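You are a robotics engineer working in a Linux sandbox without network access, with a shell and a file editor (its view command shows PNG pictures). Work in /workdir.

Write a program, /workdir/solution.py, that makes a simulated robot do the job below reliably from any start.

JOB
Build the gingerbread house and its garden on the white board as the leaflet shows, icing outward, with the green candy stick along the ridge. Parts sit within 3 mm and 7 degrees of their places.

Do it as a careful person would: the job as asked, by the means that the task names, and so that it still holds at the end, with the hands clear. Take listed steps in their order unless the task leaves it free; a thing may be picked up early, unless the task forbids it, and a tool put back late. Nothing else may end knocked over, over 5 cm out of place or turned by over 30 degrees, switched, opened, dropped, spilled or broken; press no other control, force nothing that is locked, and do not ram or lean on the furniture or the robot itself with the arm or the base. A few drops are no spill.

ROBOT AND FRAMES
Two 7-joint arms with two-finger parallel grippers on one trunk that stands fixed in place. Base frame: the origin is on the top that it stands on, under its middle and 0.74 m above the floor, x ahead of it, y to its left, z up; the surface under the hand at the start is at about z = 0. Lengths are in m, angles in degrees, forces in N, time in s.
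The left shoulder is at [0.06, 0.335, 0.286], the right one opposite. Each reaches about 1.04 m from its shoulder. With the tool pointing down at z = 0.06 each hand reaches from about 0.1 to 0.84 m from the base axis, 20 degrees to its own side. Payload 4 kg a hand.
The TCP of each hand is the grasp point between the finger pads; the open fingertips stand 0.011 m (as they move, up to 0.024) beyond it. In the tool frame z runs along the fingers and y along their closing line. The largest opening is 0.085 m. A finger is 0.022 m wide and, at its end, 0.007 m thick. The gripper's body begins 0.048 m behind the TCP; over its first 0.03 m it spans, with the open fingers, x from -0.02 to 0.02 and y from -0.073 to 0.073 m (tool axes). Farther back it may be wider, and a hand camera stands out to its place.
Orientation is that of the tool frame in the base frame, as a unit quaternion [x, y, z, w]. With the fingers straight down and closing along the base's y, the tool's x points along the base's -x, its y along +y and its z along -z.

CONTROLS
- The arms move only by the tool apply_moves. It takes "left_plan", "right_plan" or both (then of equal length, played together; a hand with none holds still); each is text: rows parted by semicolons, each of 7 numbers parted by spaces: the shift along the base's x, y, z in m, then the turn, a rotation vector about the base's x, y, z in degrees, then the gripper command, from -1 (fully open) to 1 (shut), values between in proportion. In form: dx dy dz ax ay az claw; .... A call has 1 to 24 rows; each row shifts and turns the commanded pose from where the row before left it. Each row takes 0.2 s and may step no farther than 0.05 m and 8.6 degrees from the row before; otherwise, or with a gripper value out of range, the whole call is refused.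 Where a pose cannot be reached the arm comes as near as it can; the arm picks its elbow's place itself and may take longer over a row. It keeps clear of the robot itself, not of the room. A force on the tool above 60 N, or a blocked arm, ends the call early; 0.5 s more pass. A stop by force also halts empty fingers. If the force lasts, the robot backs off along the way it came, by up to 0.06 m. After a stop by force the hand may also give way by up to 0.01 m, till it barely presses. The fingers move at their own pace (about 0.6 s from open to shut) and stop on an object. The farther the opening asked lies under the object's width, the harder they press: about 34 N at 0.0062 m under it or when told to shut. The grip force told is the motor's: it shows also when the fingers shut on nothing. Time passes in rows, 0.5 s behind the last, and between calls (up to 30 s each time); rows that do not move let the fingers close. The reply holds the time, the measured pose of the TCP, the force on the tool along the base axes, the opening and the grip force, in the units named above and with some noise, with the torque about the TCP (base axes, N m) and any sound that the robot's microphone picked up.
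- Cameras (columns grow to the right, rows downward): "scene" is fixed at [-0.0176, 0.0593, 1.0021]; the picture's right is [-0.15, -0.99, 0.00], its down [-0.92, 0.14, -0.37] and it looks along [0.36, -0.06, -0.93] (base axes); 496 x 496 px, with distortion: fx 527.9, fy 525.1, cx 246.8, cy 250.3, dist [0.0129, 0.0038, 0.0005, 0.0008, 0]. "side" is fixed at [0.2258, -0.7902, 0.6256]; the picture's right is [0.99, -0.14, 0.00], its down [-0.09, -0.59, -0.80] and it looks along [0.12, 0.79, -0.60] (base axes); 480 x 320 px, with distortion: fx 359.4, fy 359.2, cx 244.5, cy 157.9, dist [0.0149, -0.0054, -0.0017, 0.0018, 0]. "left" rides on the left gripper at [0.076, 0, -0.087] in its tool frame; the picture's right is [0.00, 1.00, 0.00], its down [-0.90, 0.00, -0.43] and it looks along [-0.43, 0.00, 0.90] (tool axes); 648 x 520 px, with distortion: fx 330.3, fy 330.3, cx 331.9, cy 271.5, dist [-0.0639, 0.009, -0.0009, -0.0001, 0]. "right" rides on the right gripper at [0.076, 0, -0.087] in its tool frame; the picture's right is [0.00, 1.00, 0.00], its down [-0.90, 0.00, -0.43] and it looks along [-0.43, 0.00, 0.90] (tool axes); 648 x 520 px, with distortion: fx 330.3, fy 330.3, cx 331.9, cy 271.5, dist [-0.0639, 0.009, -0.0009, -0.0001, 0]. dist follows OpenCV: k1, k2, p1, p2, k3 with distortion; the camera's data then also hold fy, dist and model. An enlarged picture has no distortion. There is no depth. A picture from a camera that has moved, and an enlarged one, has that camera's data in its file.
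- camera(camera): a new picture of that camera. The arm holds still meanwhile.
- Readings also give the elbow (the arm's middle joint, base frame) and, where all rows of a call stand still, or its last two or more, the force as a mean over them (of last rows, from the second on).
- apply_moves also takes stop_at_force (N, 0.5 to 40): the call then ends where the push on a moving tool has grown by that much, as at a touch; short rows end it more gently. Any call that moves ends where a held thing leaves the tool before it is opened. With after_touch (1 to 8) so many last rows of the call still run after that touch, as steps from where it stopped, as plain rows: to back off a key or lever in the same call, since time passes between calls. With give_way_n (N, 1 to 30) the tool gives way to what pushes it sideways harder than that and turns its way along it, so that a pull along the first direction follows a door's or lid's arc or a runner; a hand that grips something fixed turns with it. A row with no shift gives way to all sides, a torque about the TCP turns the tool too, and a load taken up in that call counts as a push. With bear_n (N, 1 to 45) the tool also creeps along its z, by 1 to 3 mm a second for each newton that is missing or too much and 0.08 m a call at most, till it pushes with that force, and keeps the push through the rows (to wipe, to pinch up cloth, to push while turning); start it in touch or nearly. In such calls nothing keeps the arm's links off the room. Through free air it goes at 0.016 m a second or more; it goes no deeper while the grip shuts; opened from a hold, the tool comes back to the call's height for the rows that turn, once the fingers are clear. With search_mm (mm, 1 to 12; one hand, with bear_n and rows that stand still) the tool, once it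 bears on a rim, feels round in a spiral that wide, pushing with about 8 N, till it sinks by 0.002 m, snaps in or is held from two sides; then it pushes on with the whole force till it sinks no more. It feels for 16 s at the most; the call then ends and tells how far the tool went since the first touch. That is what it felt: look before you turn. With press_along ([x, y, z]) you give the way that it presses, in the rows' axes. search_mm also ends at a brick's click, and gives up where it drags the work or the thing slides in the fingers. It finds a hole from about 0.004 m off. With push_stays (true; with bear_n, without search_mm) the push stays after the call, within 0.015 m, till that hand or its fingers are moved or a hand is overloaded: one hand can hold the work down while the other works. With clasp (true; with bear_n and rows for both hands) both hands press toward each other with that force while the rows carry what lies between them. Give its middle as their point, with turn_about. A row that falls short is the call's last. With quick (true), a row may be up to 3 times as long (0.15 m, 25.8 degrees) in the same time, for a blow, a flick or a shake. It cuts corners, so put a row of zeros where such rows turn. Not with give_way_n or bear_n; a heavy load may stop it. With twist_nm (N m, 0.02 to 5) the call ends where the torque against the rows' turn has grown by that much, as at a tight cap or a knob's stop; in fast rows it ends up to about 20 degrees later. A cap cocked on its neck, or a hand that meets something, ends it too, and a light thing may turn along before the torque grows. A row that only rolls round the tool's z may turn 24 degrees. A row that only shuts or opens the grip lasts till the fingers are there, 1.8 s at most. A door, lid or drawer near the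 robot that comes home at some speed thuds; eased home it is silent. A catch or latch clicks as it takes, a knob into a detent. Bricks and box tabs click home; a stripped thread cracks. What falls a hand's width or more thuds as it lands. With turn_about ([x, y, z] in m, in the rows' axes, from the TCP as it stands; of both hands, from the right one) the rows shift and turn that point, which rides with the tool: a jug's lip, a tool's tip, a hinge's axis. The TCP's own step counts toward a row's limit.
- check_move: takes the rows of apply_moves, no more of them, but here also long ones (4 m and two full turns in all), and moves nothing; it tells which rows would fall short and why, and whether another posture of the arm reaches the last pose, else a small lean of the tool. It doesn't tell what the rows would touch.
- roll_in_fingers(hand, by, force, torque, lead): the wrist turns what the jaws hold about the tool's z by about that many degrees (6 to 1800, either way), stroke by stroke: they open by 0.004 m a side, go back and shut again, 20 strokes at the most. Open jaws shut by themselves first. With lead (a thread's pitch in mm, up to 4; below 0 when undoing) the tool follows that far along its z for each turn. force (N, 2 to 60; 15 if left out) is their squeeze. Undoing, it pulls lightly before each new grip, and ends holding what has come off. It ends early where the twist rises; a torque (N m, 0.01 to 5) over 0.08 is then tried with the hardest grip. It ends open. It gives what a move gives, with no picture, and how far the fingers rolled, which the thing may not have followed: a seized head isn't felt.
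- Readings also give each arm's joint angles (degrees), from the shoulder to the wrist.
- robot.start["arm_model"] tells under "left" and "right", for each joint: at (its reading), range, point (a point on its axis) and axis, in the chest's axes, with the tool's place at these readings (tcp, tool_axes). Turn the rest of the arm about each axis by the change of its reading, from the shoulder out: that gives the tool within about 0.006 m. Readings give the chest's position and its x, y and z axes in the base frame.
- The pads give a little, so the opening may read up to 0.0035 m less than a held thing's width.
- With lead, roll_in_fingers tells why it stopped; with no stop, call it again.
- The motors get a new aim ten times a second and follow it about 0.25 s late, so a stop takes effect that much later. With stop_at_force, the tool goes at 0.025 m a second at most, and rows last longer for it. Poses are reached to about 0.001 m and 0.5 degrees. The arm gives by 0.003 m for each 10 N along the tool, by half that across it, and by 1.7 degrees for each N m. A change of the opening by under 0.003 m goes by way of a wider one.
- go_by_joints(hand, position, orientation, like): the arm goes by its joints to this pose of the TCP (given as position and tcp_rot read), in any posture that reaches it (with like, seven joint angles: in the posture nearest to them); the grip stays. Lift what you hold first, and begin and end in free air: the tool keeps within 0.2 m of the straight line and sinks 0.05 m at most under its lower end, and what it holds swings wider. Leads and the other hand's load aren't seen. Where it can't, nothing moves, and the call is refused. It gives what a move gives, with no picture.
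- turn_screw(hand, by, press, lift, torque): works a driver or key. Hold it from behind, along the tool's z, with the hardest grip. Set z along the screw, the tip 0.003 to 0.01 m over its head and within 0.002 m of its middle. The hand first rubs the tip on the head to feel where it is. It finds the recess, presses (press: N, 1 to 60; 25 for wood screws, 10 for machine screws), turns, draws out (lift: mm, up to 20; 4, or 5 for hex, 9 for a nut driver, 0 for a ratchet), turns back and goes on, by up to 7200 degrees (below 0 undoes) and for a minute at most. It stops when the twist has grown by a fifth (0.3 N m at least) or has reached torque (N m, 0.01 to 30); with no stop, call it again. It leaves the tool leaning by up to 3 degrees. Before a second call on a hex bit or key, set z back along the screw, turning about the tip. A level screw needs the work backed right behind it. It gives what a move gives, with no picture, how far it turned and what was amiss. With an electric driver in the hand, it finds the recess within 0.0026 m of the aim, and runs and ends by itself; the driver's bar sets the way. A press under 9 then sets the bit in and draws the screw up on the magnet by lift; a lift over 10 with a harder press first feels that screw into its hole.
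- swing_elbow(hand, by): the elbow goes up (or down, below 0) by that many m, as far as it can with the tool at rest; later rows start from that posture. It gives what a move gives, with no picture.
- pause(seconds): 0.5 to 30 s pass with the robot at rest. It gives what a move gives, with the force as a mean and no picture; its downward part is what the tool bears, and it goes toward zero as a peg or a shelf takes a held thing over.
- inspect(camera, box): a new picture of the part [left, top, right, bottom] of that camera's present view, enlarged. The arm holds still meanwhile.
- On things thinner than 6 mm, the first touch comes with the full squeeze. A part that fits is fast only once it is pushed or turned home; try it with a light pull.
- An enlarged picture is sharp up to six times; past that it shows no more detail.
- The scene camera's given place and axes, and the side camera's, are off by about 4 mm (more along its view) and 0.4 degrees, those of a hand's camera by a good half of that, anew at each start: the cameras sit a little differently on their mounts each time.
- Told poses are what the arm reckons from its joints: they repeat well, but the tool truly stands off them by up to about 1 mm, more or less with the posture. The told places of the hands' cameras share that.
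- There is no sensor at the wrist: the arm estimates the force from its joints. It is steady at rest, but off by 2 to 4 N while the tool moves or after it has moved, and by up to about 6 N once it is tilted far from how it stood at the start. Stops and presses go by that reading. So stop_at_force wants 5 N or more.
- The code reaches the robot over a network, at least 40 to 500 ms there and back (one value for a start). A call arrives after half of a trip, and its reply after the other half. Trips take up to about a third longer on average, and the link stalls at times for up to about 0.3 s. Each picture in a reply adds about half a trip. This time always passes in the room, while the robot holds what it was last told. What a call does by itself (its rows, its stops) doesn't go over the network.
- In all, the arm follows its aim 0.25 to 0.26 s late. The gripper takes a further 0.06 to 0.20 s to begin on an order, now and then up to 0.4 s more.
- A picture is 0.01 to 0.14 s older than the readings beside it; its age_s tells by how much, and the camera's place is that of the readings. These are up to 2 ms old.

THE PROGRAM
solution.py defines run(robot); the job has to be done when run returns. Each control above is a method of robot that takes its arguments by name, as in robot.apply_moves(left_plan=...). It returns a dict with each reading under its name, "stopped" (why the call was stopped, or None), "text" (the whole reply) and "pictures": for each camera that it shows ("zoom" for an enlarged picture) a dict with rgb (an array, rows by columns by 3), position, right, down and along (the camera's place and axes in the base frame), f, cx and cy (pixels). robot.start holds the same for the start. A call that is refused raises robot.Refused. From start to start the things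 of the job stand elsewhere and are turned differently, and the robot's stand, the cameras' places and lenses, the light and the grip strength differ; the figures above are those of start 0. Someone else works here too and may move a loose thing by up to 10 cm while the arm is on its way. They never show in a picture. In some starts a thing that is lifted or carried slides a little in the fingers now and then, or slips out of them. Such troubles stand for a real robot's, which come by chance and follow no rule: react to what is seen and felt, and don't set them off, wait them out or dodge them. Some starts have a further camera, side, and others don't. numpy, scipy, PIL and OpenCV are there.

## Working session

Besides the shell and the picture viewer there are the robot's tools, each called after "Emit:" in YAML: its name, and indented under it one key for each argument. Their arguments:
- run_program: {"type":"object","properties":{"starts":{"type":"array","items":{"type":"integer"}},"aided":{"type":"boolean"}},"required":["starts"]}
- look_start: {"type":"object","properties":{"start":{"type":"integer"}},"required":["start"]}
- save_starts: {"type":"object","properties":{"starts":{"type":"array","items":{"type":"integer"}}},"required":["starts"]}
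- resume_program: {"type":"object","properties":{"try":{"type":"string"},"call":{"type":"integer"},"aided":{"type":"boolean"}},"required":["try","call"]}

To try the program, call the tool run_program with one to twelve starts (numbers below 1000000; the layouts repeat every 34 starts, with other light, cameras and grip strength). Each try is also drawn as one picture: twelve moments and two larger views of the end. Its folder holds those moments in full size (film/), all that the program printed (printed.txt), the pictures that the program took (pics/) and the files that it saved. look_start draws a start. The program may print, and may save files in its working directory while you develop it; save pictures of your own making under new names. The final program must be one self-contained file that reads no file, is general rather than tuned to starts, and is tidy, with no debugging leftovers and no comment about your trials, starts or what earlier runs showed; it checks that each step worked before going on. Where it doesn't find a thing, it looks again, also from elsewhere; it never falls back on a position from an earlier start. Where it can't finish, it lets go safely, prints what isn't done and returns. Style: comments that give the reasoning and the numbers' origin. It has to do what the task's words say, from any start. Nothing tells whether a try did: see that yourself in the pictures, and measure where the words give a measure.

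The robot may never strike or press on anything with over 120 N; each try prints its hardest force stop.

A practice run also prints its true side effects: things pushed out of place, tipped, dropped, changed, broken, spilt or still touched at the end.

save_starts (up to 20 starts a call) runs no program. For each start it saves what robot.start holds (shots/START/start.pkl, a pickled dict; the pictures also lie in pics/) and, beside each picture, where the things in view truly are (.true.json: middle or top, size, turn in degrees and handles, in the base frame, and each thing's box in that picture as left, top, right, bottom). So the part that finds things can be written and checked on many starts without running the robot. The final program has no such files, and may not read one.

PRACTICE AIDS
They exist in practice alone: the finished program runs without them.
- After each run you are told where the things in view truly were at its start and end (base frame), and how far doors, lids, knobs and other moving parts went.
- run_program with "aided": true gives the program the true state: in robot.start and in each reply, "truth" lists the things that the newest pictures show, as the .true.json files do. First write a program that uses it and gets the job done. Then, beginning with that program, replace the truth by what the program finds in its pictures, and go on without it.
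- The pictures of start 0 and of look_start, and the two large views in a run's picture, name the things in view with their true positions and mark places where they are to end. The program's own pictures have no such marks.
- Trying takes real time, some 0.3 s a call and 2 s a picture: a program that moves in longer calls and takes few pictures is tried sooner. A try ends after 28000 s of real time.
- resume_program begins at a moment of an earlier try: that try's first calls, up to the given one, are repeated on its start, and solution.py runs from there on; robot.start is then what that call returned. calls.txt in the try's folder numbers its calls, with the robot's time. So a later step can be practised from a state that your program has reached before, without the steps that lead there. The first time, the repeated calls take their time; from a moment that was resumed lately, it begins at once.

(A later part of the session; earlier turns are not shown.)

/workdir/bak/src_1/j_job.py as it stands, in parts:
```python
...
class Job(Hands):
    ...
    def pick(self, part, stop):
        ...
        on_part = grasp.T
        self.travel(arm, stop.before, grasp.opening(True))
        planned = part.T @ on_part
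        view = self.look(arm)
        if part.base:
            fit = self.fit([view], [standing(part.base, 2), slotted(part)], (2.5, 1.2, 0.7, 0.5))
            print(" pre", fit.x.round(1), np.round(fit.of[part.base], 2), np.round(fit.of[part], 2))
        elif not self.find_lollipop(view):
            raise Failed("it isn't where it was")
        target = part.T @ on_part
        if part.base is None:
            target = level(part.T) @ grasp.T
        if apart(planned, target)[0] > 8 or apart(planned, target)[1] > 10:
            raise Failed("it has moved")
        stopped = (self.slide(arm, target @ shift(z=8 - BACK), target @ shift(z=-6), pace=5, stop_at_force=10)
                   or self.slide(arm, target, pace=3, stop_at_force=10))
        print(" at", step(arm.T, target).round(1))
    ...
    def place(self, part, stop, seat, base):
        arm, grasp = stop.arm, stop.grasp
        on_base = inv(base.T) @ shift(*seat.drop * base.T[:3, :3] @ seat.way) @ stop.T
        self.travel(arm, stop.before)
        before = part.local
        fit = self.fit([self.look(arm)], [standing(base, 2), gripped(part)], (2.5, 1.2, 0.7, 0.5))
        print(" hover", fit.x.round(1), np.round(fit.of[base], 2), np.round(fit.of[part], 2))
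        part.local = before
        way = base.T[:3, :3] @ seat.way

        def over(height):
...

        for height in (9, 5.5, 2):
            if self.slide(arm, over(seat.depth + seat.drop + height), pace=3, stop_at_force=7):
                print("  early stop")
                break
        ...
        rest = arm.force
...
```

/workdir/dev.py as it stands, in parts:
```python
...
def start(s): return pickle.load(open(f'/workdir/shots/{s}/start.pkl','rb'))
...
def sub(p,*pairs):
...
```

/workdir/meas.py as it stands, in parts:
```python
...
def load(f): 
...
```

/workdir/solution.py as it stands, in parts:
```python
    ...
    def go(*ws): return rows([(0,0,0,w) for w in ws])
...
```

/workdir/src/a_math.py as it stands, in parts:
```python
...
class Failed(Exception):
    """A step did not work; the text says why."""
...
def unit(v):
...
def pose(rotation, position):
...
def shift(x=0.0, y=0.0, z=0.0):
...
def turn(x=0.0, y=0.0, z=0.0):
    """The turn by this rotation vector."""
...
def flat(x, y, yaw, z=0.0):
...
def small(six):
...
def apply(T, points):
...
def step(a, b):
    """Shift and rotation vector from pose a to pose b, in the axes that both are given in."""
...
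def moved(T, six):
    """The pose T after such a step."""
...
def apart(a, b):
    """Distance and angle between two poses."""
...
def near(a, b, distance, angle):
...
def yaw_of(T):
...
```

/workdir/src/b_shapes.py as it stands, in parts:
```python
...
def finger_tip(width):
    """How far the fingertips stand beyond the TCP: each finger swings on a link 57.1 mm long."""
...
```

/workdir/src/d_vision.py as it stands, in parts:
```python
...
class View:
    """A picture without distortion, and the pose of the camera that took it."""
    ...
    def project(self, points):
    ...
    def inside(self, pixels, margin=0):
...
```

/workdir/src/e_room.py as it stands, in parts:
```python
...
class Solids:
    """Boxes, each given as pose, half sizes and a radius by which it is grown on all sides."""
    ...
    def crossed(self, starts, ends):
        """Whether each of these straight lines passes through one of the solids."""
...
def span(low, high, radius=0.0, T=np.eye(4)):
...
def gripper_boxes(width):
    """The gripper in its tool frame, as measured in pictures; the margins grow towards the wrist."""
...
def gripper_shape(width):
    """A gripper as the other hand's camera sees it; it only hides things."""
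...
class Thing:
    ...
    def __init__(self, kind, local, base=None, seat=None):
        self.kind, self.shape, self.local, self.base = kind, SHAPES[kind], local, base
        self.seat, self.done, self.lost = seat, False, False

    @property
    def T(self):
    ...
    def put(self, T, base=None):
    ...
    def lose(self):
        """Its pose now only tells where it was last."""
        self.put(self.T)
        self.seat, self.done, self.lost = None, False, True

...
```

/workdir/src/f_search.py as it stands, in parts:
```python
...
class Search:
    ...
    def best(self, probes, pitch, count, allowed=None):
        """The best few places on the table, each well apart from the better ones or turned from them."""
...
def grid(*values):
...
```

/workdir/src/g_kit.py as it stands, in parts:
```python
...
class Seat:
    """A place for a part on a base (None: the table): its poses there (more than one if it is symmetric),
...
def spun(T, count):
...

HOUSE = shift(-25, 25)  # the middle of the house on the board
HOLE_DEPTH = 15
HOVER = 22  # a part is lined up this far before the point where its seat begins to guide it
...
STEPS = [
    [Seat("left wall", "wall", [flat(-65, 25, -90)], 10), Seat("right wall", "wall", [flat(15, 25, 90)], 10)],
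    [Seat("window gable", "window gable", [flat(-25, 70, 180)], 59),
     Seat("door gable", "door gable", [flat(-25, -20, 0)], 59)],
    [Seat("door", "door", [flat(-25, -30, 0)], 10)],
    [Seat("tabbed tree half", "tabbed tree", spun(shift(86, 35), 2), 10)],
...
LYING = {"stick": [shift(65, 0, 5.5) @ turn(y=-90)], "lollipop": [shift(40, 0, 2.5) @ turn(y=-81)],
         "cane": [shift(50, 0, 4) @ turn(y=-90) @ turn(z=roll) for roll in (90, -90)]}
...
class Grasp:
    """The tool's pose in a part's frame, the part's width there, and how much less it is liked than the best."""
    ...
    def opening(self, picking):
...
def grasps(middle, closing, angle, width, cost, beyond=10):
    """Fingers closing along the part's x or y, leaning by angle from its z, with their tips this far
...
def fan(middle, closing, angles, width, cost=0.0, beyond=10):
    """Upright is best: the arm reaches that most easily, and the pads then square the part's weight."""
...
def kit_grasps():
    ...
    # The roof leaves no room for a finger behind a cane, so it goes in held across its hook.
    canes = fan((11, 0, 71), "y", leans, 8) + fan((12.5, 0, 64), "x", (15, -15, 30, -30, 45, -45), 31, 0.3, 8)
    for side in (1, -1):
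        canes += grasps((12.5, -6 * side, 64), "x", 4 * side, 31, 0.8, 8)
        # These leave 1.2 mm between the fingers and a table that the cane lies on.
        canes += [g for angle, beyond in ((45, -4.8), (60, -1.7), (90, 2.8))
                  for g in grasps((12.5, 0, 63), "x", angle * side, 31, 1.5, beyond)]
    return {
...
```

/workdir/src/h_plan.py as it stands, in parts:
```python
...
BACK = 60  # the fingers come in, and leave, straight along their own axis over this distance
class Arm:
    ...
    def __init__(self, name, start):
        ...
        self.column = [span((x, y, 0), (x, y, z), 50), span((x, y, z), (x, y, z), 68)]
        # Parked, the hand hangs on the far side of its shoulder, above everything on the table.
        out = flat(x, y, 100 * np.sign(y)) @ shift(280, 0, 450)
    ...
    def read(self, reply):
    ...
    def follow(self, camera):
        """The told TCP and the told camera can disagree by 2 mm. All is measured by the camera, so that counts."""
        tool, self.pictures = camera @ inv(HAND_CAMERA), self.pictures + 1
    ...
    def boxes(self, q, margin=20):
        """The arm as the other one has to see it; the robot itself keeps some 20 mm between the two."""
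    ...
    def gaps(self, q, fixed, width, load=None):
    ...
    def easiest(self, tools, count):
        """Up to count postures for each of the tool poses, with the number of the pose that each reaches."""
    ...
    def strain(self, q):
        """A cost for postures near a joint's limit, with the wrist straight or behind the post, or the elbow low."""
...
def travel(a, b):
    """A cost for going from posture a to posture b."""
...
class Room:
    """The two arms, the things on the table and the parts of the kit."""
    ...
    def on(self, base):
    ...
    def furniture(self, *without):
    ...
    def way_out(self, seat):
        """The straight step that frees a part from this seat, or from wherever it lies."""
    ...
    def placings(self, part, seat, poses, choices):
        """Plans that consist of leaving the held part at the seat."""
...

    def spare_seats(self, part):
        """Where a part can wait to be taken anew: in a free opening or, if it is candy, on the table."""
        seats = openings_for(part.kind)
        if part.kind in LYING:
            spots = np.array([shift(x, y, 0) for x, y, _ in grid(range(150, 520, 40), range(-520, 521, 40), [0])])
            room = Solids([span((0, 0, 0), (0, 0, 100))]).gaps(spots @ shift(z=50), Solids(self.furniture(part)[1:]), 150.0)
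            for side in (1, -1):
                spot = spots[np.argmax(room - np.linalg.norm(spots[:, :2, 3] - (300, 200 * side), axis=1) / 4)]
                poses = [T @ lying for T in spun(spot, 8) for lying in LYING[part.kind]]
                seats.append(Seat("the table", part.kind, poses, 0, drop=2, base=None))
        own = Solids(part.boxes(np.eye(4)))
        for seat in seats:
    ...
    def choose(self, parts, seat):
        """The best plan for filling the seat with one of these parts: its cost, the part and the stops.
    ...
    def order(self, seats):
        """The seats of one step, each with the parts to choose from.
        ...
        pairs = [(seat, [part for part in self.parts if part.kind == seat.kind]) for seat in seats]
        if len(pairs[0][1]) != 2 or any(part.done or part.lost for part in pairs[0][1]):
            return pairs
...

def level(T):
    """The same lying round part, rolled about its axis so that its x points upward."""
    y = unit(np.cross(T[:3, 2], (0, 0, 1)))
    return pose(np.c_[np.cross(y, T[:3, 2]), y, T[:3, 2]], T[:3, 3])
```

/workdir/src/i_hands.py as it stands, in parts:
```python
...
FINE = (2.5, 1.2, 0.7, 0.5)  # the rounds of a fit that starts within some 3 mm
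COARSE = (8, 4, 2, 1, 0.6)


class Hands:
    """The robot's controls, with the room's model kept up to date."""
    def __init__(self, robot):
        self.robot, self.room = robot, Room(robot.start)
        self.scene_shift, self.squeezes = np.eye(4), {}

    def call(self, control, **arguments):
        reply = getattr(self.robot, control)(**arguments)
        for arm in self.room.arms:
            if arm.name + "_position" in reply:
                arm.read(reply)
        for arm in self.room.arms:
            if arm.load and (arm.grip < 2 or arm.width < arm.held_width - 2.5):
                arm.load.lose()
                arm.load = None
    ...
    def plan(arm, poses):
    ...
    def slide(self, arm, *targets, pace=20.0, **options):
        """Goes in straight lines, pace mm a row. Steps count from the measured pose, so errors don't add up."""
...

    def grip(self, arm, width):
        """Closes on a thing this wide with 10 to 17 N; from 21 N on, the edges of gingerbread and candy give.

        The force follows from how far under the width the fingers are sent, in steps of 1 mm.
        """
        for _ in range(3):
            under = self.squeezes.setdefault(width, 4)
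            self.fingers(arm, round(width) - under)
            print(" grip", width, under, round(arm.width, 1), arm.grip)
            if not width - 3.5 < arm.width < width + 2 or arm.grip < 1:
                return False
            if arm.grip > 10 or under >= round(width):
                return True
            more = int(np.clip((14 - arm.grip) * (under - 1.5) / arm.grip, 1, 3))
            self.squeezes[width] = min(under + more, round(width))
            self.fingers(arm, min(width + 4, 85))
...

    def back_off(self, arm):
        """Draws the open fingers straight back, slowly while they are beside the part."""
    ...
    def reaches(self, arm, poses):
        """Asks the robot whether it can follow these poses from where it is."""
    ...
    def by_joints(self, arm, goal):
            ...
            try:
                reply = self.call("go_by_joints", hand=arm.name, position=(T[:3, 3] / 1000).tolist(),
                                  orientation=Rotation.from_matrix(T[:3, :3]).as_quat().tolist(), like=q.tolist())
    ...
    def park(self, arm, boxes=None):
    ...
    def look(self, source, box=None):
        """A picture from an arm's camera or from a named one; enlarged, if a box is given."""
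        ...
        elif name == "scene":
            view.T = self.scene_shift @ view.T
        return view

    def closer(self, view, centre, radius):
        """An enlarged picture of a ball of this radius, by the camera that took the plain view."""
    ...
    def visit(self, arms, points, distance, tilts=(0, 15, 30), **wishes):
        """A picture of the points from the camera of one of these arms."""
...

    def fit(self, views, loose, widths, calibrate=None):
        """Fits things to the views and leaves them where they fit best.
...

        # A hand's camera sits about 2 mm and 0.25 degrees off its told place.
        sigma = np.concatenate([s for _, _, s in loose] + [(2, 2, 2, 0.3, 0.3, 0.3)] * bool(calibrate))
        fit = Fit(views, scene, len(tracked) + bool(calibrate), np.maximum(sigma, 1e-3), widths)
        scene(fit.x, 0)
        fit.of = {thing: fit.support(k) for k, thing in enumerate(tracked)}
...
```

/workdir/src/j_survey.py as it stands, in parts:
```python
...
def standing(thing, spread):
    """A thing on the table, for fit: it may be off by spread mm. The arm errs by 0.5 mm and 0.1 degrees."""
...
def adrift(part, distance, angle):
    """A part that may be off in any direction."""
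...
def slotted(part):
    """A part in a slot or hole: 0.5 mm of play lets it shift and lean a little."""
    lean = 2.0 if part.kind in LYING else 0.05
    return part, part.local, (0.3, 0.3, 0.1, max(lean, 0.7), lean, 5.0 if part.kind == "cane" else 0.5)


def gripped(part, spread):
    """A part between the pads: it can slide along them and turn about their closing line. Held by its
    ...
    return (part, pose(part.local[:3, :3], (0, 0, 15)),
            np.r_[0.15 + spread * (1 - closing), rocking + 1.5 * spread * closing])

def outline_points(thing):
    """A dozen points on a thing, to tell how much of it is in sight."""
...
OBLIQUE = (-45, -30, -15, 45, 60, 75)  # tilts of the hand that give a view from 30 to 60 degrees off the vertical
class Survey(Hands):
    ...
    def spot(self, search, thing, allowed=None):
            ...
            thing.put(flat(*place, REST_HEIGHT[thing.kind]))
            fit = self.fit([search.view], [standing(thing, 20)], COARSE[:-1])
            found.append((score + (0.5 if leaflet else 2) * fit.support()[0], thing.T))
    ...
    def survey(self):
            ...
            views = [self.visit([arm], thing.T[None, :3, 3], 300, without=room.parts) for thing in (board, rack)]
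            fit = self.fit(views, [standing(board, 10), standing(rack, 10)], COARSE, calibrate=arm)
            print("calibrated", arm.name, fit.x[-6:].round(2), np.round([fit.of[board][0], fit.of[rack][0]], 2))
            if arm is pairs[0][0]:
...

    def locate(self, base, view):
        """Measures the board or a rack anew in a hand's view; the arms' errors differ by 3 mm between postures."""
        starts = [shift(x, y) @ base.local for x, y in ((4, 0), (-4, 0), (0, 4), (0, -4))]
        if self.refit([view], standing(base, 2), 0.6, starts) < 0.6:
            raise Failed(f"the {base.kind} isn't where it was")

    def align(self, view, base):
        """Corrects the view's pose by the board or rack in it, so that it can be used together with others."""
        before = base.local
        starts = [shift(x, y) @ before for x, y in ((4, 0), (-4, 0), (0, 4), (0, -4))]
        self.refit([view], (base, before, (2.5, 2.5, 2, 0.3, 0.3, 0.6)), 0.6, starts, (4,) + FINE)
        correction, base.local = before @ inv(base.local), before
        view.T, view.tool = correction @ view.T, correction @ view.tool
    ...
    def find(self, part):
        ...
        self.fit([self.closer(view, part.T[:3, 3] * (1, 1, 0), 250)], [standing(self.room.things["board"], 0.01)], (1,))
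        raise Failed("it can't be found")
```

```bash
cd /workdir && export OMP_NUM_THREADS=1 OPENBLAS_NUM_THREADS=1 && python - <<'P'
from dev import *
sub('g_kit.py',
('''    canes = fan((11, 0, 71), "y", leans, 8) + fan((12.5, 0, 64), "x", (15, -15, 30, -30, 45, -45), 31, 0.3, 8)
    for side in (1, -1):
        canes += grasps((12.5, -6 * side, 64), "x", 4 * side, 31, 0.8, 8)
''','''    canes = fan((10, 0, 70), "y", leans, 8)
    for beyond, cost in ((15, 0.3), (8, 0.6)):
        canes += fan((11, 0, 64), "x", (15, -15, 30, -30, 45, -45), 30.4, cost, beyond)
    for side in (1, -1):
        canes += grasps((11, -6 * side, 64), "x", 4 * side, 30.4, 1.0, 10)
'''),
('grasps((12.5, 0, 63), "x", angle * side, 31, 1.5, beyond)','grasps((11, 0, 63), "x", angle * side, 30.4, 1.8, beyond)'))
sub('e_room.py',('''        self.seat, self.done, self.lost = seat, False, False
''','''        self.seat, self.done, self.lost = seat, False, False
        self.slid = False  # it has moved in the fingers, and has to be measured anew
'''),('self.seat, self.done, self.lost = None, False, True','self.seat, self.done, self.lost, self.slid = None, False, True, False'))
sub('h_plan.py',('''

def level(T):''','''
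    def showings(self, arm, camera):
        """Postures in which a fixed camera sees the arm's load and the back of one finger, the best first."""
        eye, tools, other = camera.T[:3, 3], [], self.other(arm)
        for point in grid((250, 350, 450), range(-200, 301, 100), (330, 420)):
            x, y, z = unit(eye - point)
            yaw, rise = np.degrees((np.arctan2(y, x), np.arcsin(z)))
            tools += [flat(*point[:2], yaw + swing - 90, point[2]) @ turn(x=rise - 28) @ turn(y=lean) @ DOWN @ turn(z=flip)
                      for swing, lean, flip in grid((0, 25, -25), (0, 25, -25), (0, 180))]
        points = np.vstack([apply(arm.load.local, arm.load.shape.corners[::9]), (0, 0, finger_tip(arm.width))])
        tools = np.array([T for T in tools if camera.inside(camera.project(apply(T, points)), 20).all()])
        q, index = arm.easiest(tools, 1)
        fine = arm.gaps(q, Solids(self.furniture() + other.boxes(other.parked)), arm.width, arm.load) > 25
        q, index = q[fine], index[fine]
        solids, frames = arm.body(q, arm.width)
        costs = arm.strain(q) + travel(arm.q, q)
        for k, T in enumerate(tools[index]):
            body = Solids([box for box in zip(frames[k], solids.half, solids.radius) if box[2] > 1])
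            costs[k] += 8 * body.crossed(np.tile(eye, (len(points), 1)), apply(T, points)).mean()
        return q[np.argsort(costs)]


def level(T):'''))
s=open('src/i_hands.py').read()
a=s.index('    def grip(self'); b=s.index('    def back_off')
s=s[:a]+'''    def grip(self, arm, width):
        """Closes on a thing this wide, lightly: gingerbread keeps a dent from about 12 N on.

        The fingers press with 3 to 5 N for each mm that they are sent under the thing's width. Sent under
        5.5 mm they may come with the full squeeze, which only the lollipop's paper stick has to bear.
        """
        asked = max(width - 3, 5.6) if width > 6 else 0
        self.fingers(arm, asked)
        if arm.grip < 6 and asked > 5.6 and arm.width > asked + 0.3:
            self.fingers(arm, width + 4)
            self.fingers(arm, max(asked - 1.5, 5.6))
        print(" grip", width, round(arm.width, 1), arm.grip)
        return width - 3.5 < arm.width < width + 2 and arm.grip > 2

'''+s[b:]
a=s.index('    def fit(self')
s=s[:a]+'''    def fit(self, views, loose, widths, shaky=(), sigma=()):
        """Fits things to the views and leaves them where they fit best.

        loose lists a thing, a frame on its base, and how far it may shift along and turn about that
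        frame's axes (sigmas). The shaky views share an error of their pose, of about sigma; that is fitted
        too, by the finger pads in them.
        """
        things, known = [thing for thing, _, _ in loose], self.room.known()
        tracked = things + [t for t in known if t.base in things and t not in things]
        rest = [t for t in known if t not in tracked]
        before = [thing.local for thing in things]
        grippers = [[(shape(v.width), v.tool) for shape in (finger_pads, finger_bodies)] if v.arm else [] for v in views]
        for view, bodies in zip(views, grippers):
            bodies += [(gripper_shape(arm.width), arm.T) for arm in self.room.arms if arm.load and arm is not view.arm]

        def scene(x, k):
            for i, (thing, frame, _) in enumerate(loose):
                thing.local = frame @ small(x[6 * i:6 * i + 6]) @ inv(frame) @ before[i]
            seen = inv(views[k].T @ small(x[-6:]) if views[k] in shaky else views[k].T)
            bodies = [(t.shape, t.T) for t in tracked] + grippers[k] + [(t.shape, t.T) for t in rest]
            return [(shape, seen @ T) for shape, T in bodies] + [(self.room.backdrop, seen)]

        sigmas = np.maximum(np.concatenate([s for _, _, s in loose] + [sigma]), 1e-3)
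        fit = Fit(views, scene, len(tracked) + bool(shaky), sigmas, widths)
        scene(fit.x, 0)
        fit.of = {thing: fit.support(k) for k, thing in enumerate(tracked)}
        for view in shaky:
            view.T = view.T @ small(fit.x[-6:])
        return fit

    def refit(self, views, loose, least, widths=FINE, **options):
        """Fits one thing and tells how well the pictures support it. Under least, it is left as it was."""
        thing, before = loose[0], loose[0].local
        share, length = self.fit(views, [loose], widths, **options).of[thing]
        support = share * min(length / 25, 1)  # a few stray millimetres of edge prove nothing
        print("  refit", thing.kind, round(share, 2), round(length), step(before, thing.local).round(1))
        if support < least:
            thing.local = before
        return support
'''
s=s.replace('''COARSE = (8, 4, 2, 1, 0.6)
''','''COARSE = (8, 3, 1.5, 0.8, 0.5)  # and of one that starts within 15 mm
''').replace('''        self.scene_shift, self.squeezes = np.eye(4), {}
''','''        self.scene, self.scene_shift = None, np.eye(4)
''').replace('''            if arm.load and (arm.grip < 2 or arm.width < arm.held_width - 2.5):
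''','''            if arm.load and arm.width < arm.held_width - (0.4 if arm.grip < 1.5 else 2.5):
''').replace('''            view.T = self.scene_shift @ view.T
''','''            view.T = self.scene_shift @ view.T
            self.scene = self.scene if box else view
''')
open('src/i_hands.py','w').write(s)
sub('j_survey.py',
('''    lean = 2.0 if part.kind in LYING else 0.05
    return part, part.local, (0.3, 0.3, 0.1, max(lean, 0.7), lean, 5.0 if part.kind == "cane" else 0.5)
''','''    if part.kind in LYING:
        along = 0.2 if abs(part.T[2, 2]) > 0.7 else 2.0  # nothing holds the stick lengthwise on the ridge
        return part, part.local, (0.4, 0.4, along, 2.0, 2.0, 8.0 * (part.kind == "cane"))
    return part, part.local, (0.4, 0.4, 0.5 if part.kind == "roof" else 0.1, 1.0, 0.1, 0.5)
'''),
('''            fit = self.fit(views, [standing(board, 10), standing(rack, 10)], COARSE, calibrate=arm)
''','''            # A hand's camera sits about 2 mm and 0.25 degrees off its told place.
            fit = self.fit(views, [standing(board, 10), standing(rack, 10)], (5, 5, 3) + FINE, views, (2, 2, 2, 0.3, 0.3, 0.3))
            arm.mount_error = small(fit.x[-6:])
'''),
('''        starts = [shift(x, y) @ base.local for x, y in ((4, 0), (-4, 0), (0, 4), (0, -4))]
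        if self.refit([view], standing(base, 2), 0.6, starts) < 0.6:
''','''        if self.refit([view], standing(base, 3), 0.7, COARSE) < 0.7:
'''),
('''        starts = [shift(x, y) @ before for x, y in ((4, 0), (-4, 0), (0, 4), (0, -4))]
        self.refit([view], (base, before, (2.5, 2.5, 2, 0.3, 0.3, 0.6)), 0.6, starts, (4,) + FINE)
''','''        self.refit([view], (base, before, (2.5, 2.5, 2, 0.3, 0.3, 0.6)), 0.6, COARSE)
'''),
('''    def locate(self, base, view):''','''    def look_over(self):
        """Clears the scene camera's view, and finds again whatever of the board, racks and leaflet was moved."""
        for arm in sorted(self.room.arms, key=lambda arm: arm.T[2, 3]):
            if arm.T[2, 3] < 220 and self.reaches(arm, [arm.T, shift(z=70) @ arm.T]):
                self.slide(arm, shift(z=70) @ arm.T)
            self.park(arm)
        search, strays = self.search(self.look("scene")), []
        for thing in self.room.things.values():
            old = thing.T

            def nearby(places):
                return ((np.linalg.norm(places[:, :2] - old[:2, 3], axis=1) < 140)
                        & (np.cos(np.radians(places[:, 2] - yaw_of(old))) > 0.3))

            staying = self.fit([search.view], [standing(thing, 4)], COARSE[1:-1]).support()[0]
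            self.spot(search, thing, nearby)
            support = self.fit([search.view], [standing(thing, 1)], COARSE[2:-1]).support()[0]
            print("over", thing.kind, round(staying, 2), round(support, 2), np.round(apart(old, thing.T)))
            if support > staying - 0.03 and not near(old, thing.T, *((25, 8) if thing.kind == "leaflet" else (9, 3))):
                strays.append(thing)
            else:
                thing.put(old)
        for thing in strays:
            if thing.kind != "leaflet":
                view = self.visit(self.room.arms, thing.T[None, :3, 3], 300, without=self.room.parts)
                self.refit([view], standing(thing, 8), 0.6, COARSE)

    def locate(self, base, view):'''),
('''            fit = self.fit([search.view], [standing(thing, 20)], COARSE[:-1])''','''            fit = self.fit([search.view], [standing(thing, 20)], (5, 5, 3, 2, 1))'''),
('''        for arm in self.room.arms:
            self.park(arm)
        view = self.look("scene")
        if part.kind == "lollipop":''','''        view = self.scene
        if part.kind == "lollipop":'''))
P
cat > src/k_job.py <<'E'
# ---------------------------------------------------------------- the job

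class Job(Survey):

    def take(self, part, stop):
        """Grips the part where it stands or lies, or in the other hand, and frees it."""
        arm, grasp, holder = stop.arm, stop.grasp, part.base if part.base in self.room.arms else None
        if not holder:
            part.put(stop.T, part.base)
        self.travel(arm, stop.before, grasp.opening(True))
        view = self.look(arm)
        if part.base and not holder:
            self.locate(part.base, view)
        seated = part.seat and part.base and (part.kind in LYING or any(near(part.local, T, 1.5, 3) for T in part.seat.poses))
        if self.refit([view], slotted(part) if seated else adrift(part, 2, 1), 0.55, FINE if seated else COARSE) < 0.55:
            if not holder:
                part.lose()
            raise Failed("it isn't where it was")
        target = part.T @ grasp.T
        if not near(arm.T @ shift(z=BACK), target, 12, 12):
            raise Failed("it lies differently than it seemed from afar")
        stopped = (self.slide(arm, target @ shift(z=8 - BACK), target @ shift(z=-6), pace=5, stop_at_force=10)
                   or self.slide(arm, target, pace=3, stop_at_force=10))
        print(" at", step(arm.T, target).round(1))
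        if stopped or not near(arm.T, target, 3, 2.5):
            self.back_off(arm)
            raise Failed(f"the fingers didn't get there: {stopped}")
        if not self.grip(arm, grasp.width):
            closed = arm.width
            self.fingers(arm, grasp.opening(True))
            self.back_off(arm)
            raise Failed(f"the fingers closed to {closed:.1f} mm")

        # The pads square the part and centre it.
        out, error = self.room.way_out(part.seat), step(inv(grasp.T), inv(arm.T) @ part.T)
        part.local, part.base, part.seat = moved(inv(grasp.T), error * (1, 0, 1, 0, 1, 0)), arm, None
        arm.load, arm.held_width, part.done = part, arm.width, False
        if holder:
            holder.load, part.slid = None, True
            self.fingers(holder, holder.held_width + 8)
            self.back_off(holder)
        elif self.slide(arm, shift(*out) @ arm.T, pace=5, stop_at_force=20):
            arm.load = None
            part.lose()
            self.fingers(arm, grasp.opening(False))
            self.back_off(arm)
            raise Failed("it doesn't come free")

    def still_held(self, arm, view, allowed):
        """Whether the hand's own camera shows the part in the fingers as expected, within allowed mm.

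        It sees a plate edge on, or from above; that tells of a slide, but doesn't measure it. Candy it sees
        well enough to correct its pose.
        """
        part, before, candy = arm.load, arm.load.local, arm.load.kind in LYING
        support = self.refit([view], gripped(part, 1, 2.5 if candy else 1), 0)
        pads = shift(z=15)
        distance, angle = apart(pads, part.local @ inv(before) @ pads)
        part.slid = support < 0.8 or distance > allowed + candy or angle > (10 if candy else 1.3 * allowed)
        print(" held", round(support, 2), round(distance, 1), round(angle, 1), part.slid)
        if part.slid or not candy:
            part.local = before
        return not part.slid

    def measure_load(self, arm):
        """Holds the part up to the scene camera, which measures it from the side against a finger."""
        part, before = arm.load, arm.load.local
        for q in self.room.showings(arm, self.scene)[:30:10]:
            self.travel(arm, q)
            own = self.look(arm)
            side = self.closer(self.scene, apply(part.T, part.shape.middle), part.shape.radius + 35)
            side.arm, side.tool, side.width = arm, arm.T, arm.width
            fingers = self.fit([side], [], COARSE, [side], (5, 5, 3, 0.05, 0.05, 0.2)).support()
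            print("  fingers", np.round(fingers, 2))
            for _ in range(2):
                self.refit([side, own], gripped(part, 5, 8), 0, COARSE[:3])
            if fingers[0] > 0.6 and self.refit([side, own], gripped(part, 1, 1), 0, FINE, shaky=[side],
                                               sigma=(1, 1, 2, 0, 0, 0.2)) > 0.75:
                part.slid = False
                print(" measured", step(before @ shift(*part.shape.middle), part.local @ shift(*part.shape.middle)).round(1))
                return
            part.local = before
        raise Failed("it can't be made out in the fingers")

    def insert(self, part, stop):
        """Lines the part up over its seat and lowers it home. Tells how many mm the hand had left to go."""
        arm, seat, frame = stop.arm, stop.seat, self.room.frame(stop.seat)
        way, home = frame[:3, :3] @ seat.way, frame @ stop.place @ inv(part.local)

        def over(height):
            return shift(*-(height + seat.drop) * way) @ home

        fingers = Solids(gripper_boxes(arm.width + 4))
        if (fingers.gaps(over(0) @ fingers.T, Solids(self.room.furniture()))[0] < -1.5
                or not near(arm.T, over(seat.depth + HOVER), 25, 25)):
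            raise Failed("it has shifted too far in the fingers")
        # The arm stops within 1 mm of its aim; each of these steps takes out what the last one left.
        for height in (9, 5.5, 2):
            stopped = self.slide(arm, over(seat.depth + height), pace=3, stop_at_force=7)
            if stopped or not near(arm.T, over(seat.depth + height), 3, 2.5):
                print("  early stop", height, stopped)
                break
        else:
            print("  line", step(arm.T, over(seat.depth + height)).round(1))
            self.slide(arm, over(-1), pace=2.5 if seat.depth < 30 else 4, stop_at_force=7)
        print(" in", round(step(arm.T, over(0))[:3] @ way, 1), step(arm.T, over(0)).round(1))
        return step(arm.T, over(0))[:3] @ way

    def leave(self, part, stop):
        arm, seat, base = stop.arm, stop.seat, self.room.things.get(stop.seat.base)
        self.travel(arm, stop.before)
        view = self.look(arm)
        if base:
            self.locate(base, view)
        if not self.still_held(arm, view, 1.6):
            raise Failed("it has slid in the fingers")
        left = self.insert(part, stop)
        # The grip is so light that a part which meets a rim slides in the fingers rather than stops the hand.
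        home = left < 3 and self.still_held(arm, self.look(arm), 3.5)
        # Halfway down a cross slot it can't fall any more, and mostly drops home once it is let go.
        if not home and not (seat.depth > 50 and left < 35):
            out, part.slid = self.room.way_out(seat), True
            self.slide(arm, shift(*out - left * unit(out)) @ arm.T, pace=5)
            raise Failed("it didn't go in")
        arm.load, part.local, part.base, part.seat, part.slid = None, stop.place, base, seat, False
        self.fingers(arm, stop.grasp.opening(False))
        self.back_off(arm)
        self.verify(part, self.look(arm), home)

    def verify(self, part, view, went_home):
        """Makes sure that a part which was let go sits in its seat; from further sides, while that isn't clear."""
        place, base, middle = part.local, part.base, shift(*part.shape.middle)
        views = [self.align(view, base) if base else view]

        def sits():
            """The job allows 3 mm and 7 degrees. Sideways the seat holds the part; there, more is an error of sight."""
            error = step(place @ middle, part.local @ middle)
            free = place[:3, 2] if part.kind == "stick" else part.seat.way
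            print(" verify", len(views), error.round(1))
            return abs(error[:3] @ free) < 2.4 and np.linalg.norm(error[:3]) < 3.8 and np.linalg.norm(error[3:]) < 6

        if not (base and went_home and self.refit(views, slotted(part), 0.8) > 0.8 and sits()):
            for _ in range(2):
                part.local, normal, last = place, part.T[:3, 0 if part.kind == "stick" else 1], views[-1].T[:3, 2]
                view = self.visit(self.room.arms, outline_points(part), 210, OBLIQUE + (0, 15, 30), without=[part],
                                  liking=lambda sight: (0.5 + 0.5 * np.abs(sight @ normal)) * (1 - (sight @ last).clip(0) ** 4))
                views.append(self.align(view, base) if base else view)
                tries = []
                for height in (0, 10, 30):
                    part.local = shift(*-part.seat.way * height) @ place
                    tries.append((self.refit(views, adrift(part, 3, 4), 0, COARSE if tries else FINE), part.local))
                    if tries[-1][0] > 0.9:
                        break
                support, part.local = max(tries, key=lambda item: item[0])
                if support > 0.8:
                    break
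            if support < 0.6:
                part.local = place
                part.lose()
                raise Failed("it isn't where it was let go")
        if sits():
            part.done = any(part.seat in seats for seats in STEPS)
            if part.kind not in LYING:
                part.local = place

    def install(self, seat, parts):
        """Fills the seat with one of the parts. After any trouble, it plans anew from what is then known."""
        room, surprised = self.room, False
        parts = [part for part in parts if not part.done]
        for _ in range(10):
            stop = None
            try:
                for arm in room.arms:
                    if arm.load and arm.load.slid:
                        self.measure_load(arm)
                if surprised or all(part.lost for part in parts):
                    self.look_over()
                if all(part.lost for part in parts):
                    self.find(parts[0])
                cost, part, stops = room.choose([part for part in parts if not part.lost], seat)
                print("plan", seat.name, round(cost, 1), [(s.task, s.arm.name, s.seat and s.seat.name) for s in stops][1:],
                      stops[0].grasp.width, stops[0].grasp.T[:3, 2].round(2), apply(stops[0].grasp.T, vec(0, 0, 24)).round())
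                parts, surprised = [part], False
                for stop in stops:
                    if stop.task == "take":
                        self.take(part, stop)
                    elif stop.task == "offer":
                        self.travel(stop.arm, stop.before)
                    elif stop.task == "leave":
                        self.leave(part, stop)
                        break
                if part.done:
                    return True
            except Failed as trouble:
                print(f"!! {seat.name}: {trouble}")
                if "can't be found" in str(trouble):
                    return False
                surprised = not parts[0].slid
                if stop and surprised and not parts[0].lost:
                    room.setbacks.append((stop.arm, stop.T @ stop.grasp.T))
        return False

    def review(self):
        """Looks at the whole board from two sides; later steps could have disturbed what was built before."""
        board, parts = self.room.things["board"], [part for part in self.room.parts if part.done]
        points, last, seen = np.array([apply(p.T, p.shape.middle) for p in parts]), np.zeros(3), {}
        for _ in range(2):
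            view = self.visit(self.room.arms, points, 300, (-30, -15, 0, 15, 30, 45, 60), without=parts,
                              liking=lambda sight: (1 - (sight @ last).clip(0) ** 3) * (0.8 + 0.2 * sight @ board.T[:3, 1]))
            self.locate(board, view)
            fit, last = self.fit([view], [standing(board, 0.5)], FINE[2:]), view.T[:3, 2]
            for part in parts:
                share, length = fit.of[part]
                if length > 30 and share >= seen.get(part, (0, None))[0]:
                    seen[part] = share, view
            print("review", [(p.kind[:6], round(fit.of[p][0], 2), round(fit.of[p][1])) for p in parts])
        for part, (share, view) in seen.items():
            if share < 0.5:
                part.done = False
                self.verify(part, view, True)

    def put_down(self, arm):
        """Leaves what the arm holds where it is safe: in an opening of a rack, or just over a free spot of the table."""
        room, part = self.room, arm.load
        held = [Grasp(inv(part.local), arm.held_width, 0)]
        seats = [seat for seat in room.spare_seats(part) if seat.base not in ("board", None)]
        for spot in room.free_spots(part):
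            poses = [T @ pose(part.T[:3, :3], (0, 0, 0)) @ shift(*-part.shape.middle) for T in spun(spot, 8)]
            seats += [Seat("the table", part.kind, [shift(z=-apply(T, part.shape.corners)[:, 2].min()) @ T for T in poses],
                           0, drop=drop, base=None) for drop in (2, 15)]
        for seat in seats:
            for _, (stop,) in sorted(room.placings(part, seat, seat.poses, held), key=lambda plan: plan[0])[:2]:
                try:
                    self.leave(part, stop)
                except Failed as trouble:
                    print(f"putting the {part.kind} down: {trouble}")
                if not arm.load:
                    return

    def open_seats(self):
        filled = [part.seat for part in self.room.parts if part.done]
        return [left for seats in STEPS for left in [[seat for seat in seats if seat not in filled]] if left]

    def build(self):
        """Takes the leaflet's steps in their order; a step that fails ends the job, since later ones rest on it."""
        for _ in range(2):
            for seats in self.open_seats():
                for seat, parts in self.room.order(seats):
                    if not self.install(seat, parts):
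                        return
            try:
                self.review()
            except Failed as trouble:
                print(f"checking the house: {trouble}")
            if not self.open_seats():
                return

    def clear(self):
        """Empties the hands and takes them away."""
        for arm in sorted(self.room.arms, key=lambda arm: arm.T[2, 3]):
            try:
                if arm.load:
                    self.put_down(arm)
                self.park(arm)
            except Failed as trouble:
                print(f"clearing the {arm.name} hand: {trouble}")


def run(robot):
    job = Job(robot)
    try:
        job.survey()
        job.build()
    except Failed as trouble:
        print(f"stopped: {trouble}")
    job.clear()
    left = [seat.name for seats in job.open_seats() for seat in seats]
    print("not done: " + ", ".join(left) if left else "the house and its garden are built")
E
python - <<'P'
from dev import *
sub('j_survey.py',('''def gripped(part, spread):''','''def gripped(part, distance, angle):'''),
('''0.15 + spread * (1 - closing), rocking + 1.5 * spread * closing]''','''0.15 + distance * (1 - closing), rocking + angle * closing]'''))
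sub('h_plan.py',
('''    def spare_seats(self, part):''','''    def free_spots(self, part):
        """A spot of the table before each arm that is well clear of everything."""
        spots = np.array([shift(x, y, 0) for x, y, _ in grid(range(150, 520, 40), range(-520, 521, 40), [0])])
        room = Solids([span((0, 0, 0), (0, 0, 100))]).gaps(spots @ shift(z=50), Solids(self.furniture(part)[1:]), 150.0)
        return [spots[np.argmax(room - np.linalg.norm(spots[:, :2, 3] - (300, y), axis=1) / 4)] for y in (200, -200)]

    def spare_seats(self, part):'''),
('''        if part.kind in LYING:
            spots = np.array([shift(x, y, 0) for x, y, _ in grid(range(150, 520, 40), range(-520, 521, 40), [0])])
            room = Solids([span((0, 0, 0), (0, 0, 100))]).gaps(spots @ shift(z=50), Solids(self.furniture(part)[1:]), 150.0)
            for side in (1, -1):
                spot = spots[np.argmax(room - np.linalg.norm(spots[:, :2, 3] - (300, 200 * side), axis=1) / 4)]
                poses = [T @ lying for T in spun(spot, 8) for lying in LYING[part.kind]]
                seats.append(Seat("the table", part.kind, poses, 0, drop=2, base=None))
''','''        for spot in self.free_spots(part) if part.kind in LYING else ():
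            poses = [T @ lying for T in spun(spot, 8) for lying in LYING[part.kind]]
            seats.append(Seat("the table", part.kind, poses, 0, drop=2, base=None))
'''),
('''        if len(pairs[0][1]) != 2 or any(part.done or part.lost for part in pairs[0][1]):''','''        if len(pairs[0][1]) != 2 or any(part.done or part.lost for part in pairs[0][1]) or len(seats) < 2:'''))
P
cat > hooks.py <<'E'


# ---- development hooks
RESUME, LIMIT, MAXFAIL, AFTER = None, 1500, 7, None
import pickle as _pk, os as _os, time as _time, sys as _sys, types as _types
np.set_printoptions(precision=2, suppress=True, linewidth=200)
_os.makedirs("fits", exist_ok=True); _os.makedirs("state", exist_ok=True)
_fit, _call, _install, _print, _N, _clock = Hands.fit, Hands.call, Job.install, print, [0, 0, 0], [0.0]
class _Abort(BaseException): pass
def print(*a):
    with open("out.txt", "a") as f: _print("%4d %5.0f f%d" % (_N[1], _clock[0], _N[0]), *[str(x).replace("np.float64", "") for x in a], file=f)
    if str(a[0]).startswith(("!!", "not done", "the house", "stopped")): _print("%d" % _N[1], *a)
    if str(a[0]).startswith("!!"):
        _N[2] += 1
        if _N[2] > MAXFAIL: raise _Abort
_m = _types.ModuleType("sol"); _sys.modules["sol"] = _m
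for _c in (Room, Arm, Thing, Shape, View, Chain, Seat):
    _c.__module__ = "sol"; setattr(_m, _c.__name__, _c)
_named = {**{("shape", k): v for k, v in SHAPES.items()}, **{("seat", s.name): s for g in STEPS for s in g}}
_ids = {id(v): k for k, v in _named.items()}
def _dump(obj, path):
    p = _pk.Pickler(open(path, "wb")); p.persistent_id = lambda o: _ids.get(id(o)); p.dump(obj)
def _load(path):
    p = _pk.Unpickler(open(path, "rb")); p.persistent_load = _named.get; return p.load()
View.__getstate__ = lambda v: {**v.__dict__, "rgb": v.rgb.astype(np.uint8)}
View.__setstate__ = lambda v, d: v.__dict__.update(d, rgb=d["rgb"].astype(np.float32))
def _overlay(fit, k, scale=1.5):
    e = fit.edges[k]; im = cv2.resize(e.view.rgb[:, :, ::-1].astype(np.uint8), None, fx=scale, fy=scale, interpolation=cv2.INTER_CUBIC)
    for p, ww, d in zip(e.pixels, fit.matches[k][1], e.distinct):
        c = ((0, 255, 0) if ww > 0.12 else (0, 0, 255)) if d else ((255, 255, 0) if ww > 0.12 else (255, 0, 255))
        cv2.circle(im, tuple(np.round(((p + .5) * scale - .5) * 16).astype(int)), int(8 * scale), c, -1, cv2.LINE_AA, 4)
    return cv2.copyMakeBorder(im, 0, max(780 - im.shape[0], 0), 0, 0, 0)[:780]
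def _fit2(self, views, loose, widths, *a, **k):
    keep = views[0].arm is not None or views[0].f > 700
    if keep:
        _N[0] += 1
        _dump((self.room, views, loose, widths, a, k), "fits/%03d.pkl" % _N[0])
    fit = _fit(self, views, loose, widths, *a, **k)
    if keep:
        cv2.imwrite("fits/%03d.jpg" % _N[0], np.hstack([_overlay(fit, j) for j in range(len(views))]))
    return fit
def _call2(self, control, **a):
    robot = self.robot
    class Spy:
        def __getattr__(_, name):
            def f(**k):
                _N[1] += 1
                r = getattr(robot, name)(**k); _clock[0] = r.get("clock", _clock[0])
                with open("log.txt", "a") as o: o.write("%d %s %s\n -> %s\n" % (_N[1], name, str(k)[:300], r.get("text")))
                if name == "go_by_joints" or "sound" in r.get("text", ""): print("   *", name, [l for l in r["text"].splitlines() if "sound" in l])
                return r
            return f
    if _clock[0] > LIMIT: raise _Abort
    self.robot = Spy()
    try: return _call(self, control, **a)
    finally: self.robot = robot
def _save(self):
    _dump((self.room, self.scene, self.scene_shift, _N[:2]), "state/%03d.pkl" % _N[1])
def _install2(self, *a):
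    _save(self); return _install(self, *a)
_look_over = Survey.look_over
def _look_over2(self):
    _save(self); return _look_over(self)
Hands.fit, Hands.call, Job.install, Survey.look_over = _fit2, _call2, _install2, _look_over2
_run = run
def run(robot):
    t0 = _time.time()
    if RESUME:
        def init(self, robot):
            self.robot = robot; self.room, self.scene, self.scene_shift, _N[:2] = _load(RESUME)
        Job.__init__, Job.survey = init, AFTER or (lambda self: None)
    try:
        _run(robot)
    except _Abort:
        _print("ABORT")
    except Exception:
        import traceback
        print(traceback.format_exc()); _print("CRASH", traceback.format_exc()[-300:])
    print("real", round(_time.time() - t0), "cpu", round(_time.process_time()))
E
python - <<'P'
s=open('/workdir/dev.py').read()
s+='''
_named = {**{("shape", k): v for k, v in SHAPES.items()}, **{("seat", s.name): s for g in STEPS for s in g}}
def _load(path):
    p = pickle.Unpickler(open(path, "rb")); p.persistent_load = _named.get; return p.load()
View.__setstate__ = lambda v, d: v.__dict__.update(d, rgb=d["rgb"].astype(np.float32))
def rundir(run,s=None): return glob.glob(f'/workdir/runs/{run:03d}_start{"*" if s is None else s}')[0]
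def lf(run,s,n):
    room,views,loose,widths,*rest=_load(f'{rundir(run,s)}/fits/{n:03d}.pkl')
    if not hasattr(room,'backdrop'): room.backdrop=Room(start(s%34)).backdrop
    for t in list(room.things.values())+room.parts: t.shape=SHAPES[t.kind]
    H=Job.__new__(Job); H.room=room
    return H,views,loose,widths,rest
def ls(run,s,n):
    H=Job.__new__(Job); H.room,H.scene,H.scene_shift,_=_load(f'{rundir(run,s)}/state/{n:03d}.pkl'); return H
'''
open('/workdir/dev.py','w').write(s)
P
./build.sh; cat t6.py; cat t10.py | head -30
```

```text
2175 lines
from dev import *
def desc(st):
    g=st.grasp; z=g.T[:3,2]; return st.task[0]+st.arm.name[0].upper()+('x' if abs(g.T[0,1])>.5 else 'y')+'%d'%round(np.degrees(np.arccos(-z[2])))+('h' if g.width==26 else '')
def virtual(room,part,seat,stops):
    part.local=seat.poses[0]; part.base=room.things['board']; part.seat=seat; part.done=True
    for a in room.arms: a.q=a.parked.copy()
    stops[-1].arm.q=stops[-1].after
if __name__=='__main__':
  for s in map(int,sys.argv[1:]) if len(sys.argv)>1 else range(34):
    room=true_room(s); board=room.things['board']; line=f'{s}:'; t=time.time()
    for step_ in STEPS:
        for seat,ps in room.order(step_):
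            ps=[p for p in ps if not p.done]
            if not ps: line+=' none'; continue
            t1=time.time()
            try:
                c,part,stops=room.choose(ps,seat)
                line+=f' [{seat.name}:{c:.1f} '+','.join(desc(x) for x in stops)+' %.0fs]'%(time.time()-t1) if c>4.5 or len(stops)>4 or 'h' in desc(stops[-1]) or 'o' in [x.task[0] for x in stops] else ' .'
                virtual(room,part,seat,stops)
            except Failed as e:
                line+=f' !!{seat.name}(%.0fs)'%(time.time()-t1); ps[0].local=seat.poses[0]; ps[0].base=board; ps[0].seat=seat; ps[0].done=True
    print(line,'%.0fs'%(time.time()-t),flush=True)
from dev import *
from t6 import desc
def named(room,without): return [('table',[TABLE]),('post',POST),('colL',room.arms[0].column),('colR',room.arms[1].column)]+[(t.kind,t.boxes()) for t in list(room.things.values())+room.parts if t is not without]
def blockers(room,T,width,without=None):
    S=Solids(gripper_boxes(width)); out=[]
    for n,b in named(room,without):
        g=np.min(S.gaps(np.array([T@shift(z=-d) for d in (0,20,60)])[:,None]@S.T,Solids(b)))
        if g<2: out.append('%s %.0f'%(n,g))
    return out
def why(room,part,poses,picking,grs=None):
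    for g in grs or GRASPS[part.kind]:
        for P in poses:
            T=P@g.T; b=blockers(room,T,g.opening(picking),part); z=g.T[:3,2]
            ik=[]
            for a in room.arms:
                q,_=a.easiest(T[None],1)
                if len(q):
                    so,fr=a.body(q,20); L=Solids(list(zip(so.T,so.half,so.radius))[-2:])
                    ik.append('%s %.1f'%(a.name[0],a.strain(q)[0])+''.join(' %s'%n for n,bb in named(room,part) if L.gaps(fr[:,-2:],Solids(bb))[0]<0))
            print('  ',('x' if abs(g.T[0,1])>.5 else 'y'),g.width,z.round(2),'camup' if T[2,0]>0 else 'camdn',b,ik)
def upto(s,name):
    room=true_room(s); board=room.things['board']
    for seat in SEATS.values():
        part=[p for p in room.parts if p.kind==seat.kind and p.base is not board][0]
        if seat.name==name: return room,part,seat
        part.local=seat.poses[0]; part.base=board
if __name__=='__main__':
  for s,name in ((5,'lollipop'),(23,'lollipop'),(11,'left fence'),(18,'door'),(24,'right cane')):
    room,part,seat=upto(s,name); p=room.picks(part,part.T,GRASPS[part.kind]); pl=room.placings(part,seat,seat.poses,GRASPS[part.kind])
    print(s,name,part.T[:3,3].round(),part.T[:3,2].round(2),len(p),len(pl))
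```

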